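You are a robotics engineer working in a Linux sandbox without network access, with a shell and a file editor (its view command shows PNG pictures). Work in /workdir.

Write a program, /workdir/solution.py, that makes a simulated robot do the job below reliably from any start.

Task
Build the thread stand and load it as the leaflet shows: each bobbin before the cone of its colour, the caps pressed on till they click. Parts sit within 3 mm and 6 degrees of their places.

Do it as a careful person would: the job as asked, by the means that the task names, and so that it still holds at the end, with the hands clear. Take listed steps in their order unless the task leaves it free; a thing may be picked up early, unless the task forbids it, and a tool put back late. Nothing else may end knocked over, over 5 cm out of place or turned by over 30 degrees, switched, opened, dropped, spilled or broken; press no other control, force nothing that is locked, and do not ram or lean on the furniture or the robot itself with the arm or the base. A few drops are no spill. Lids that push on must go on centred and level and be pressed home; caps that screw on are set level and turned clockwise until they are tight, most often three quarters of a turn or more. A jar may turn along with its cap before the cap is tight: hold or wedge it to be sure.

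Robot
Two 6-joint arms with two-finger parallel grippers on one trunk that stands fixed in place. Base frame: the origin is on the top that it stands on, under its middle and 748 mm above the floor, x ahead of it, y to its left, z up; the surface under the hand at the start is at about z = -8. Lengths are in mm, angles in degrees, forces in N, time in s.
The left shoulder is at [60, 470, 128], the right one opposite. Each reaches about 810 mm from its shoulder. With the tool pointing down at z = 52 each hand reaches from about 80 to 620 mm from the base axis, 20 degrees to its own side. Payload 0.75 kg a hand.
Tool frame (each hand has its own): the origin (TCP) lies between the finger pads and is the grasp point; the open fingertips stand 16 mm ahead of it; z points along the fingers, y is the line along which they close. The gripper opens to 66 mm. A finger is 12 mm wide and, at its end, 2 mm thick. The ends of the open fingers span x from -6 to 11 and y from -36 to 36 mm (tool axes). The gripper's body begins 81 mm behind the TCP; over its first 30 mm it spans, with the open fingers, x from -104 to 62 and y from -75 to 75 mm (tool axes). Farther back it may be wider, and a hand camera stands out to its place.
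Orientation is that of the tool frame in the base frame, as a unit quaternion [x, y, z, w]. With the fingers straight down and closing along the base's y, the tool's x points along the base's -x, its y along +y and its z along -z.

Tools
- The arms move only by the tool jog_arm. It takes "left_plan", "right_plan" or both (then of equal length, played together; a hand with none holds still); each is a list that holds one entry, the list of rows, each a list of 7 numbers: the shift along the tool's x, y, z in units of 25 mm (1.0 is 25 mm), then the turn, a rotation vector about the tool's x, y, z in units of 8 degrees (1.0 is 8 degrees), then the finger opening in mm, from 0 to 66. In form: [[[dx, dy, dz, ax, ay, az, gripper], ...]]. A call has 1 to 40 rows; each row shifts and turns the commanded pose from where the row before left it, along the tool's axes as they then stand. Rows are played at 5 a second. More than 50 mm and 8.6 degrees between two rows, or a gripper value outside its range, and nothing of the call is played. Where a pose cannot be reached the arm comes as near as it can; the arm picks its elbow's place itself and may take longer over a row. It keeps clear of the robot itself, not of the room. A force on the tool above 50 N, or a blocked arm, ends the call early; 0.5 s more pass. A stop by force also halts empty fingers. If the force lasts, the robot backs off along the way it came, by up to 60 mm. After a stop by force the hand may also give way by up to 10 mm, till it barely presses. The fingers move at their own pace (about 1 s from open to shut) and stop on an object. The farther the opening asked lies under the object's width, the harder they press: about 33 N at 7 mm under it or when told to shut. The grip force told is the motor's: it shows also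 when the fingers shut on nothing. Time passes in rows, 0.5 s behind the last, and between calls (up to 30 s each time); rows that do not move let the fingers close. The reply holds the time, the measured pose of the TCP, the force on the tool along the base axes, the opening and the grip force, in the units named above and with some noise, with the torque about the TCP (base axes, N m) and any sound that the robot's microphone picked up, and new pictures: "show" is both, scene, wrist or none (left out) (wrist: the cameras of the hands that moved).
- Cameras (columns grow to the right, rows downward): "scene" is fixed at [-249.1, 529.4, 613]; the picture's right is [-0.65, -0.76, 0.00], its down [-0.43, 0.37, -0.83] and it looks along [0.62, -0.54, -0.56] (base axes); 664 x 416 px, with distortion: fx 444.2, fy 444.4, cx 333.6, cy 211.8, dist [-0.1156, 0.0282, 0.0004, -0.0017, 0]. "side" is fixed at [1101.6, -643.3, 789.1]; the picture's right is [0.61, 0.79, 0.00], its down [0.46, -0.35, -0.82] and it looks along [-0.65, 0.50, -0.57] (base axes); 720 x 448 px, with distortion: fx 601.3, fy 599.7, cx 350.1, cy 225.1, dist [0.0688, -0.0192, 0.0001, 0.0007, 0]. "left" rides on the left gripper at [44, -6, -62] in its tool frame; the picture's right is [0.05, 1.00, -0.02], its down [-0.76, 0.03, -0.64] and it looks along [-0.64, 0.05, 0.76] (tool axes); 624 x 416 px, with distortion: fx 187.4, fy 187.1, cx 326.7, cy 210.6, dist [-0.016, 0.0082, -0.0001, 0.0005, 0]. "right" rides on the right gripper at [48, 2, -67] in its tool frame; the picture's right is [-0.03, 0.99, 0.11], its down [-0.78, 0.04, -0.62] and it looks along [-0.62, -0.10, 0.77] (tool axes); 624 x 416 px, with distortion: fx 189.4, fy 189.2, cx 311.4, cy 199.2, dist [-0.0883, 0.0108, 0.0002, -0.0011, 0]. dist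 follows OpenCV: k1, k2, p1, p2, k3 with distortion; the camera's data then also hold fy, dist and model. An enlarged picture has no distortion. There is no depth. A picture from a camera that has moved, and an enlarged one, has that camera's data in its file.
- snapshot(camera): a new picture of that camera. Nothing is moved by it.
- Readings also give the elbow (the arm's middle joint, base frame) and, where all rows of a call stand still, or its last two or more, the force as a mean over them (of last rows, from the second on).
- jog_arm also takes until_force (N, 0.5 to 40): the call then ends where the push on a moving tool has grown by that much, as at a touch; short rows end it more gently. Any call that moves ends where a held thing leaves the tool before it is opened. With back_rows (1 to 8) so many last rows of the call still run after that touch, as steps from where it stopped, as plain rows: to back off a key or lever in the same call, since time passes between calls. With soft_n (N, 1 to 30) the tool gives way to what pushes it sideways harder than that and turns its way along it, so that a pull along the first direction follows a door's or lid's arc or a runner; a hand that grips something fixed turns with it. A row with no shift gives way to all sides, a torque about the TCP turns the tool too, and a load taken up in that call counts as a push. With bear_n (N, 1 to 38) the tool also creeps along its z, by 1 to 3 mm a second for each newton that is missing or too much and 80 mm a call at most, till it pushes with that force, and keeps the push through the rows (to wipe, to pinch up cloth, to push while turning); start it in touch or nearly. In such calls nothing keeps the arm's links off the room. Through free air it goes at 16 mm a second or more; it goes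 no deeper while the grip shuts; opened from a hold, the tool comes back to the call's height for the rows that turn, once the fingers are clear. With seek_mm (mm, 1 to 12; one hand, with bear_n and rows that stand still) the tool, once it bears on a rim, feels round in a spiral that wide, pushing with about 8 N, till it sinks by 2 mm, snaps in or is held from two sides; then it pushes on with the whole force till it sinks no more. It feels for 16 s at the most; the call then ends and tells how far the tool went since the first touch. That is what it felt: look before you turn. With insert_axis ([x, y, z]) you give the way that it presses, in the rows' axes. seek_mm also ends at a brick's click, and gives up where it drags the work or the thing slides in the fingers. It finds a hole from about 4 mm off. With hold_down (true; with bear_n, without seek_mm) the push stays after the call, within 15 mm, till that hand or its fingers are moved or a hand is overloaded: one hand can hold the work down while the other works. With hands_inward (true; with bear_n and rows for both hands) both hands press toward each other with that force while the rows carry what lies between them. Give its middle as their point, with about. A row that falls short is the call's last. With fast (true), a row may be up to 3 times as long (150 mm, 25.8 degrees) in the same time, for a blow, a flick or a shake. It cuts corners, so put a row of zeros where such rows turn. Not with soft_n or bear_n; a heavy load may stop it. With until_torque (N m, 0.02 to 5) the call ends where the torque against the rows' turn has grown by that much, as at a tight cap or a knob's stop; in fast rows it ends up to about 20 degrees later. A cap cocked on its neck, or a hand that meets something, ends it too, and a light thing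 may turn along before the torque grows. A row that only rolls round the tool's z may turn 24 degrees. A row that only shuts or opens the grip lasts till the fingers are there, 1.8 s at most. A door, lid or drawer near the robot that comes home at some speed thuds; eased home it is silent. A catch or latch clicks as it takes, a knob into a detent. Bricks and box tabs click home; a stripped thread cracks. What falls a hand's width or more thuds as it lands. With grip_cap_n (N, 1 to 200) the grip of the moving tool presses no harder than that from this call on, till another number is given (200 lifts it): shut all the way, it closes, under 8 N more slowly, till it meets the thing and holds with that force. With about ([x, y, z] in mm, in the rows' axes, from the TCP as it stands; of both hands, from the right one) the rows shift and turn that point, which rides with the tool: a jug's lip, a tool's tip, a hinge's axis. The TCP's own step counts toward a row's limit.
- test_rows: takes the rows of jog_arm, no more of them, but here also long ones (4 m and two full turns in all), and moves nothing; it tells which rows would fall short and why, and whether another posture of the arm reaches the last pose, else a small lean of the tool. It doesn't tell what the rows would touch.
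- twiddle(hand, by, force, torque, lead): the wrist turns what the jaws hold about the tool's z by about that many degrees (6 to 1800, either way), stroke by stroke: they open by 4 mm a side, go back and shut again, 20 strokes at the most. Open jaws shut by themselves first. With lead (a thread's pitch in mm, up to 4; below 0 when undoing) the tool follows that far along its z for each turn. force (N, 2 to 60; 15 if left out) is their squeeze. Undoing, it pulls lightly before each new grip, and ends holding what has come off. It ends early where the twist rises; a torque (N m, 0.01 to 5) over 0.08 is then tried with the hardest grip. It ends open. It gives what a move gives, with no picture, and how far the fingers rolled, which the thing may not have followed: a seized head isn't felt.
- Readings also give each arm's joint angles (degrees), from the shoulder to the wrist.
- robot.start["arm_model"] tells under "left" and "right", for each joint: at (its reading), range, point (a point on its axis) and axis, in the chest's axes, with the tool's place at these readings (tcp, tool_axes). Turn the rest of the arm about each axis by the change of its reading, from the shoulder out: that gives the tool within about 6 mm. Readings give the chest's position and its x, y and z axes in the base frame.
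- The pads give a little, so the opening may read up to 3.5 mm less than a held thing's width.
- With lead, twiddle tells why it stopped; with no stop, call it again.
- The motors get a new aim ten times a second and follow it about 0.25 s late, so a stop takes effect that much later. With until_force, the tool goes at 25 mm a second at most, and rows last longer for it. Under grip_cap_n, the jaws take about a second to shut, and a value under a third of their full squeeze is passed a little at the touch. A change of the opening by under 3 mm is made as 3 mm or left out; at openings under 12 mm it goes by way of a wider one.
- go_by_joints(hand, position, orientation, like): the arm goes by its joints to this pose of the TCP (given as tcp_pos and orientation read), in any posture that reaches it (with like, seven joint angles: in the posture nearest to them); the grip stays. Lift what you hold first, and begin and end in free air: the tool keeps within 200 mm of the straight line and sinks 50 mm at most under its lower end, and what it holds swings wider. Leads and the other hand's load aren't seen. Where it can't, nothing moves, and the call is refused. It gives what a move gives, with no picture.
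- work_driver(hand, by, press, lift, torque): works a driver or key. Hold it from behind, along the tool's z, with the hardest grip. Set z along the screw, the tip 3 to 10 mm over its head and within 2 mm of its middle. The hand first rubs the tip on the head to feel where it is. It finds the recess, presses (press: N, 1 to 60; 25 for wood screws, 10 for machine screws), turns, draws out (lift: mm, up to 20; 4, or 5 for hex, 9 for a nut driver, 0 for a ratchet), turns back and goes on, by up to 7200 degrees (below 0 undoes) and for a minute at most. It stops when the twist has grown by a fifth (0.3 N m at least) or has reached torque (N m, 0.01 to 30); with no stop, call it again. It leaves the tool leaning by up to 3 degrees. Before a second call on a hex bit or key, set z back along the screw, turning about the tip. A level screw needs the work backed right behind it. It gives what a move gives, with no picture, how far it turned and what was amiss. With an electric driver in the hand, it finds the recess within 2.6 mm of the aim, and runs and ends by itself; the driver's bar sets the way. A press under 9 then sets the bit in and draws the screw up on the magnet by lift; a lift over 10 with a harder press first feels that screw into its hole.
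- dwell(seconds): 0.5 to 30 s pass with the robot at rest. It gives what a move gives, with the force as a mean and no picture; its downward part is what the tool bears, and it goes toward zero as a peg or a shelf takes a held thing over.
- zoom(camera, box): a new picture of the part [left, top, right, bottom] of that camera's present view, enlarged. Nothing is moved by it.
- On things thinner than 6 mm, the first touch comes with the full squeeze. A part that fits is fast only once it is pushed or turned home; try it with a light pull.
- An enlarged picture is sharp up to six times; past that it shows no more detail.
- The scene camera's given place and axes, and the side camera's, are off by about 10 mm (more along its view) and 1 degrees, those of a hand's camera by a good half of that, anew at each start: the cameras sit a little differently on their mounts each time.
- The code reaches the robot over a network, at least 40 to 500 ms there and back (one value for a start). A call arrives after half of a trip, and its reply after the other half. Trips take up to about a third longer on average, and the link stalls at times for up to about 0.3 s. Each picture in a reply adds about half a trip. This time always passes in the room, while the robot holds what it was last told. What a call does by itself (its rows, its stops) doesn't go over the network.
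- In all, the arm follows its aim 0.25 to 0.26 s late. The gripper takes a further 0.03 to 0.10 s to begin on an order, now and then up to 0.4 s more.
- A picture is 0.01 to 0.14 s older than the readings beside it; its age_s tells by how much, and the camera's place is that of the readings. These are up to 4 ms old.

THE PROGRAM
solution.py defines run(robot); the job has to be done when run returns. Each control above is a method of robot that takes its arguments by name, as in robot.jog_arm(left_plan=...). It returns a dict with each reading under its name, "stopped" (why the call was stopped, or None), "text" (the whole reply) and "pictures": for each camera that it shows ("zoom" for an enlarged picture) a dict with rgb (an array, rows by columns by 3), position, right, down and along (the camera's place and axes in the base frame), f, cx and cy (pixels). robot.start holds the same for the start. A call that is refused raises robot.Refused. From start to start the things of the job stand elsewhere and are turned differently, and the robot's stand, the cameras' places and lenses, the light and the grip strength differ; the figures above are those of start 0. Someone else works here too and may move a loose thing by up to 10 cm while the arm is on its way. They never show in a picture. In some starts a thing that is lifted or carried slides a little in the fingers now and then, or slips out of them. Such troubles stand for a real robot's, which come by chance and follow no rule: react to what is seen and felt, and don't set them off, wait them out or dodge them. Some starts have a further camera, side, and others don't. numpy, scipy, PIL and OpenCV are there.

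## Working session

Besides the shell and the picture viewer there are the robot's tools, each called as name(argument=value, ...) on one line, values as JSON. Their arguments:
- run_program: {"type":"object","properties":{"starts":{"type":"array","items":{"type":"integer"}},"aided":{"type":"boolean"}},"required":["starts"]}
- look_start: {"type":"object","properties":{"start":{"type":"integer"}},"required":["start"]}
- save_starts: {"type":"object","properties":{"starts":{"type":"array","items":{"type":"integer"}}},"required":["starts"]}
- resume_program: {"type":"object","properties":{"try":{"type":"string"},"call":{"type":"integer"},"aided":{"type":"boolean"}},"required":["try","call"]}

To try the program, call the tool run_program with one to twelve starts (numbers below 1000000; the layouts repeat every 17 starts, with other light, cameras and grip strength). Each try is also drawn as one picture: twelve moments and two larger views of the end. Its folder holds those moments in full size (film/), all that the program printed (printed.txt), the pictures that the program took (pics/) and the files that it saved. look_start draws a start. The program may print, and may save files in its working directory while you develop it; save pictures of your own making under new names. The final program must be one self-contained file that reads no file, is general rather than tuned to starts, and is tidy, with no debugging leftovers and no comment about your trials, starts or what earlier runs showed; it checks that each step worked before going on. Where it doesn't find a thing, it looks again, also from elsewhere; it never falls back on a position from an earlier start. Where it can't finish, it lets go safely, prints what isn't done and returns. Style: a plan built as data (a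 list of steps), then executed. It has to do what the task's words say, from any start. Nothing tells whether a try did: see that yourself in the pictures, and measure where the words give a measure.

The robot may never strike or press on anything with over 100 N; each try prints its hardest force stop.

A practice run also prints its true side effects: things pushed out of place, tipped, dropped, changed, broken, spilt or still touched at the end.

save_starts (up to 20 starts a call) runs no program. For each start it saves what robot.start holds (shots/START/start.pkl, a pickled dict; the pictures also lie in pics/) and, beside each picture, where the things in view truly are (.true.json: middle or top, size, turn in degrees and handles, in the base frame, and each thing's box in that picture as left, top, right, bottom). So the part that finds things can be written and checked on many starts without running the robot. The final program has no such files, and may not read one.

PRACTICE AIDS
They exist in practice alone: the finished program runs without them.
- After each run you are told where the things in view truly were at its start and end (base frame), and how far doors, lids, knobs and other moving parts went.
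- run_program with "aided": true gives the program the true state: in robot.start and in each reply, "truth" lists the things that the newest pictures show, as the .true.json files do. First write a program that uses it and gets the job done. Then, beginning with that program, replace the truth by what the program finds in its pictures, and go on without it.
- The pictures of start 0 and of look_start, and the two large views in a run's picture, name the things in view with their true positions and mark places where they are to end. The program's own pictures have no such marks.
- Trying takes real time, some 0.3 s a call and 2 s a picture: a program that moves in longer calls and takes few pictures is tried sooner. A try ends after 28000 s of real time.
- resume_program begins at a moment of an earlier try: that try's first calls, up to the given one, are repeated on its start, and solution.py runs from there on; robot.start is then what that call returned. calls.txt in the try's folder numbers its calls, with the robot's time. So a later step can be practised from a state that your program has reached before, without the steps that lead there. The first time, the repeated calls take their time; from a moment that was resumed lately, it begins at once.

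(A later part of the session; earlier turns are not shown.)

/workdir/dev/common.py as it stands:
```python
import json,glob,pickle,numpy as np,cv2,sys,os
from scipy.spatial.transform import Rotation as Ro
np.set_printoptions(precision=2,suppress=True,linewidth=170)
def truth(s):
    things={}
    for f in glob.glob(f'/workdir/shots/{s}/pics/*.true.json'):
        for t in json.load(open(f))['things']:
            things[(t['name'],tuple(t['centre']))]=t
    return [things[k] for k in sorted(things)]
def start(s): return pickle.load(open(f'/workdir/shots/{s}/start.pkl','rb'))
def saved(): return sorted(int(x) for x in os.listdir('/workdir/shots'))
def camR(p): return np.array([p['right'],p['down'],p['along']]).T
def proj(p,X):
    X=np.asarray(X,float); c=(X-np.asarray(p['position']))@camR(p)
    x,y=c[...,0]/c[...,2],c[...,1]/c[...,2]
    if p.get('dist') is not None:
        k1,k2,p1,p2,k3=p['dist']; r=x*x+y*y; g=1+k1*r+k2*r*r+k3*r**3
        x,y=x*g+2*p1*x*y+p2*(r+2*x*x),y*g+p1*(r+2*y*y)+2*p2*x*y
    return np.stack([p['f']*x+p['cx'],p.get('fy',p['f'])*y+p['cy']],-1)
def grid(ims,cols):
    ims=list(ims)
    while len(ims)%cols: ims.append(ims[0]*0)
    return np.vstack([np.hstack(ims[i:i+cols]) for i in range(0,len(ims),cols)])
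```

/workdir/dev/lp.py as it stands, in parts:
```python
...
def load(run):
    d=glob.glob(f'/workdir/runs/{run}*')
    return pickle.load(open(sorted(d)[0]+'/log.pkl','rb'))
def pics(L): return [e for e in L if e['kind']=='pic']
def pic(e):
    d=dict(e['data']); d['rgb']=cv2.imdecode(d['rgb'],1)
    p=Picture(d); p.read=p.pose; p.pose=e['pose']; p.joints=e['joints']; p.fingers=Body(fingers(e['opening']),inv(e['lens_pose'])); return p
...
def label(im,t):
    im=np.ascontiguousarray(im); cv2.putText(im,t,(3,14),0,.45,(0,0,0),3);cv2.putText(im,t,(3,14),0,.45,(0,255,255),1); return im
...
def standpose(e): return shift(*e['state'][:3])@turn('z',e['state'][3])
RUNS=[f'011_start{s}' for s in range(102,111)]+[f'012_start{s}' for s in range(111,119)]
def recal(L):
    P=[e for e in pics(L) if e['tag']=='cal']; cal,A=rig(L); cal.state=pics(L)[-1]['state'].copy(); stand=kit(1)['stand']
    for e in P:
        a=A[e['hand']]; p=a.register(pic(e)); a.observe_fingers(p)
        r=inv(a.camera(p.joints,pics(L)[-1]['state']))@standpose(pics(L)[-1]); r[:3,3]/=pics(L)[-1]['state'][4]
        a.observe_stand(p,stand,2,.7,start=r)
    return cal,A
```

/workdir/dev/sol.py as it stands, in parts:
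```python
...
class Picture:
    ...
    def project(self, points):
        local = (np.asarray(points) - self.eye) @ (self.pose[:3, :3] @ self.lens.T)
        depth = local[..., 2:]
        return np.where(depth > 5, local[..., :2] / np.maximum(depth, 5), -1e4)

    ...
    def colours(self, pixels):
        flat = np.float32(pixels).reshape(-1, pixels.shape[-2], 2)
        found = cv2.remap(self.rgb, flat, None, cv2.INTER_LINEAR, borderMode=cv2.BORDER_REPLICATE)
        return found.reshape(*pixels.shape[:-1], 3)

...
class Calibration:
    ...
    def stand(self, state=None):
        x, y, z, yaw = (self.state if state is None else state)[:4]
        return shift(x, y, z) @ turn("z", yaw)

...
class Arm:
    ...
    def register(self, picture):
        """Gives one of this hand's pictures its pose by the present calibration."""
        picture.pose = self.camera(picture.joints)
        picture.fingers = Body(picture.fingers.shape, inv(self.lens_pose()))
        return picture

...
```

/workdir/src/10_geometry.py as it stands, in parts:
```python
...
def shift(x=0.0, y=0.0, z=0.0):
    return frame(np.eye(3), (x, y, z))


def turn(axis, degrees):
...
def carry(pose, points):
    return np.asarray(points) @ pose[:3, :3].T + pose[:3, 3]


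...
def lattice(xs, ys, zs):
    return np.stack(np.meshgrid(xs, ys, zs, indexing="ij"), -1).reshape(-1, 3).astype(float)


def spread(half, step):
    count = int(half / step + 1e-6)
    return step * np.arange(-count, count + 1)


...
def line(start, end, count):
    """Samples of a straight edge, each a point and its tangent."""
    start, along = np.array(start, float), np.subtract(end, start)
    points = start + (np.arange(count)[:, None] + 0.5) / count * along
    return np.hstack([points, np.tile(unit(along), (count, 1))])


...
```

View /workdir/view/a.png

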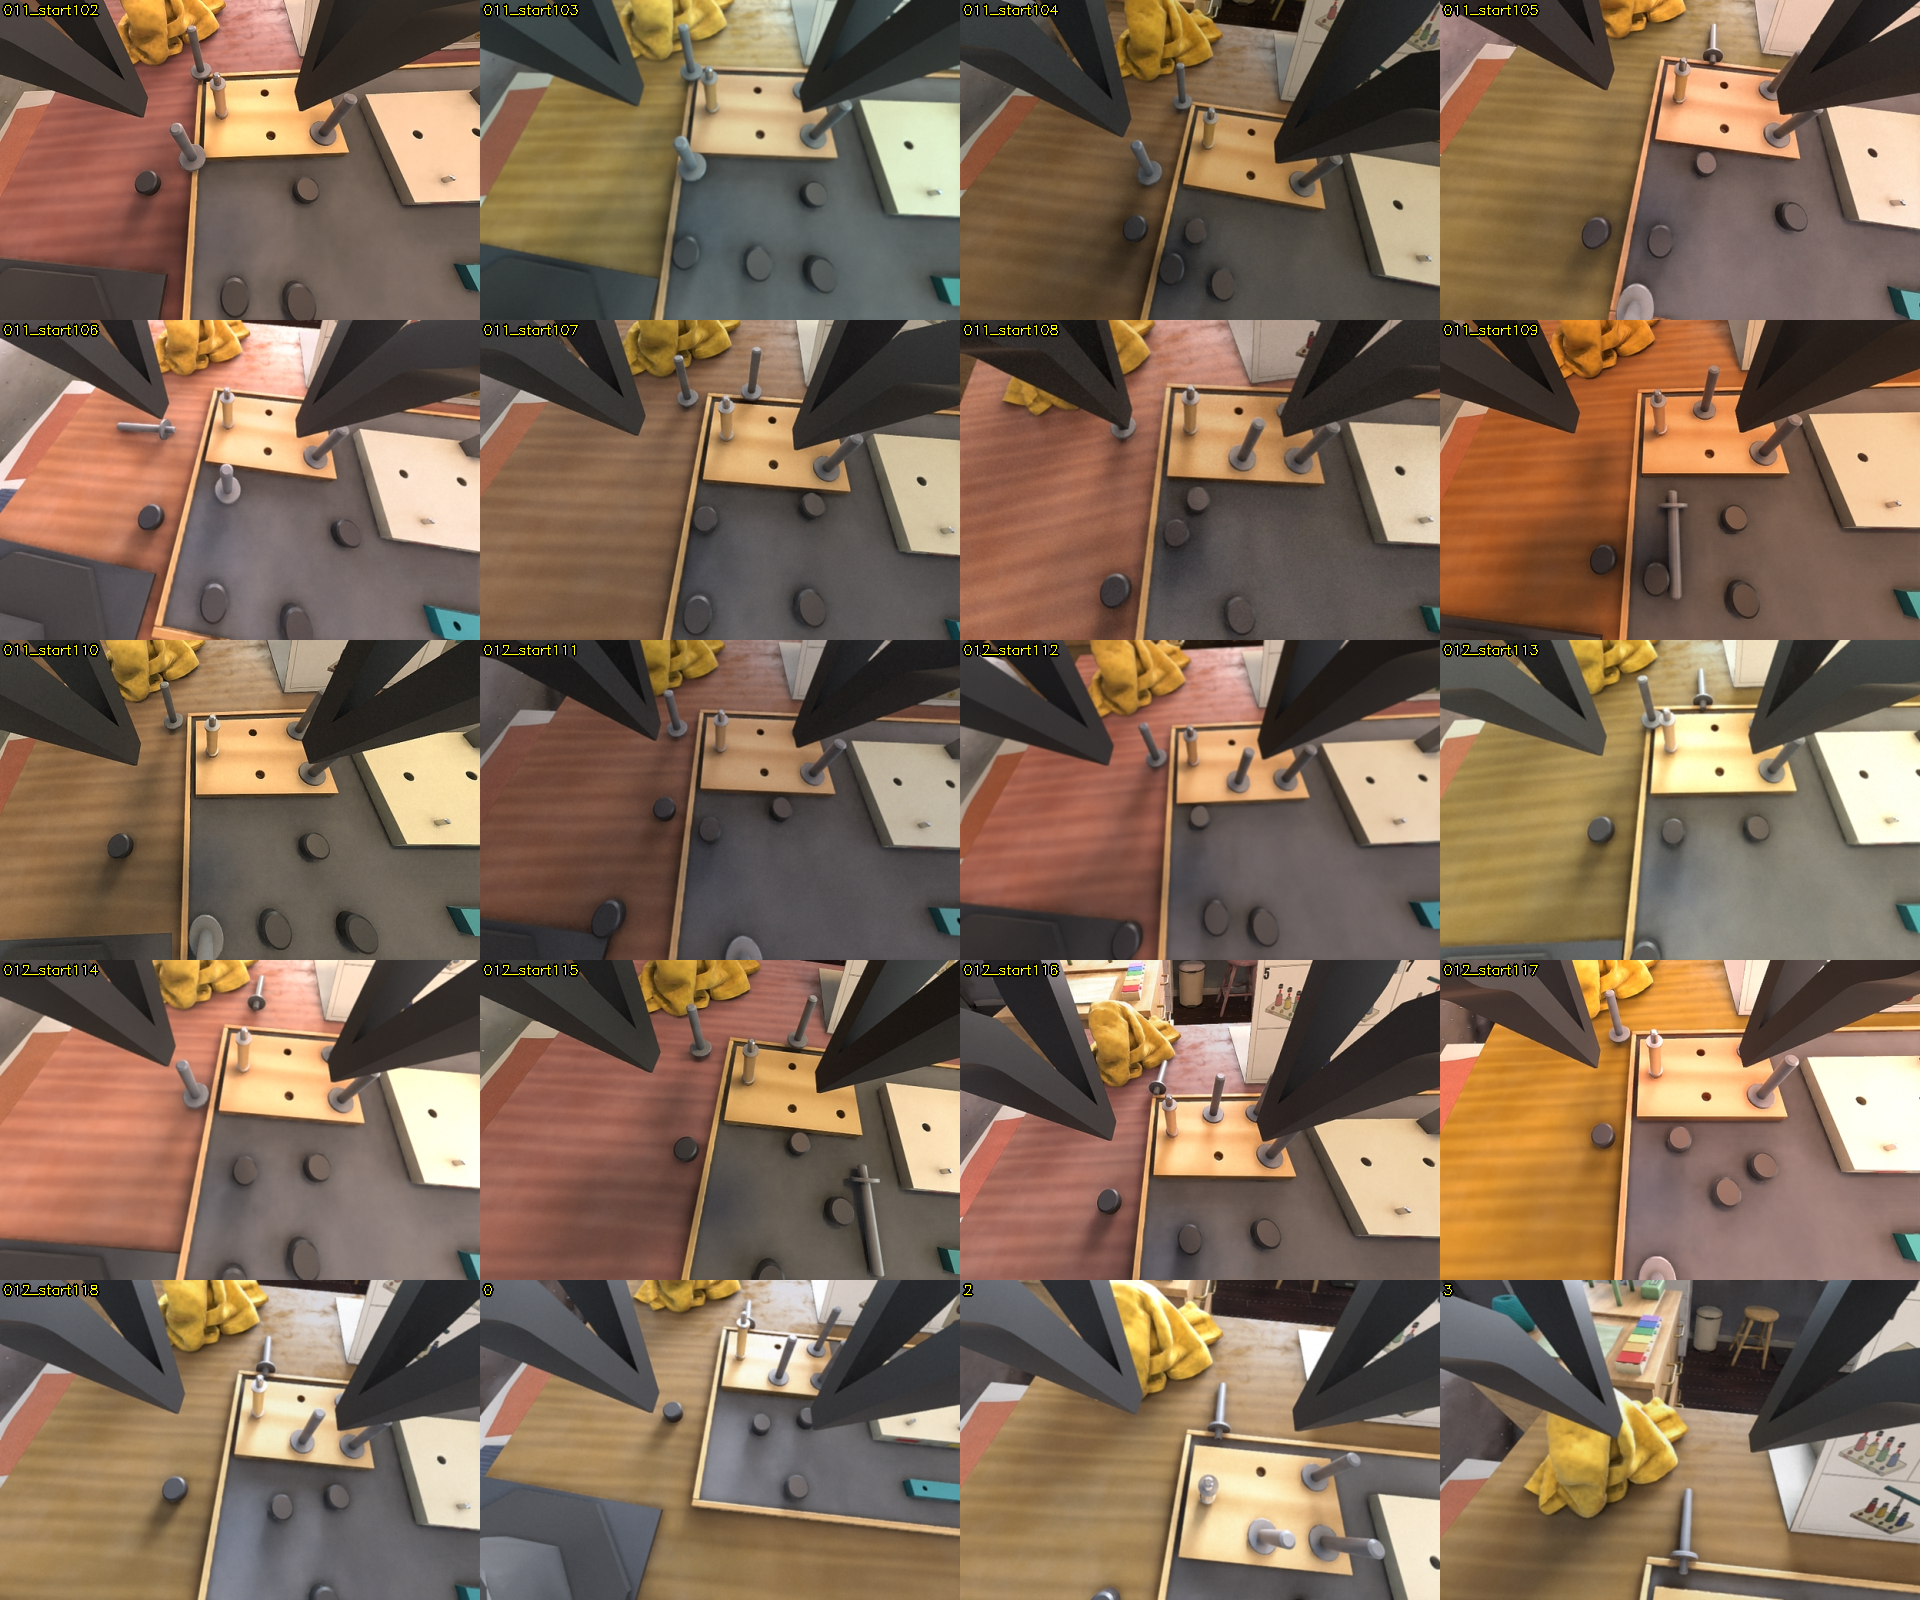

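```bash
cd /workdir/dev; python3 - <<'E'
from lp import *
# orthographic mosaics at rim-top height / leaflet plane, nominal units
ims=[]
for r in ('011_start106','011_start110'):
    L=load(r); cal,A=recal(L); k=cal.state[4]; S=cal.stand(); P=[A[e['hand']].register(pic(e)) for e in pics(L) if e['tag'] in('survey','leaflet')]
    row=[]
    for p,cx,cy,z in ((P[0],-165,370,-16.5),(P[2],110,370,-16.5),(P[4],-165,-370,-16.5),(P[6],110,-370,-16.5),(P[1],-10,360,-6),(P[2],100,195,-6)):
        G=lattice(cx-spread(30,.2),cy-spread(30,.2),[z]); im=np.ascontiguousarray(np.uint8(p.colours(p.project(carry(S,G*k)).reshape(301,301,2)))[:,:,::-1])
        for g in range(0,301,50): cv2.line(im,(g,0),(g,300),(255,255,0) if g==150 else (255,0,0)); cv2.line(im,(0,g),(300,g),(255,255,0) if g==150 else (255,0,0))
        row.append(label(im,f'{cx},{cy}'))
    ims.append(np.hstack(row))
row=[]
for r in RUNS[::2]:
    L=load(r); e=[e for e in pics(L) if e['tag']=='leaflet'][0]; p=pic(e); k=e['scale']*.995; S=standpose(e)
    G=carry(shift(172.5,0,-28)@turn('y',28),lattice([0],30-np.arange(602)*.45,135-np.arange(330)*.45))
    im=np.ascontiguousarray(np.uint8(p.colours(p.project(carry(S,G*k)).reshape(602,330,2)))[:,:,::-1].transpose(1,0,2))
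    for y in range(0,-241,-50): cv2.line(im,(int((30-y)/.45),0),(int((30-y)/.45),330),(255,0,0))
    for z in range(0,101,50): cv2.line(im,(0,int((135-z)/.45)),(602,int((135-z)/.45)),(255,0,0))
    row.append(label(im,r))
cv2.imwrite('../view/a.png',np.vstack(ims+[grid(row,3)]))
E
```

```text
(no output)
```

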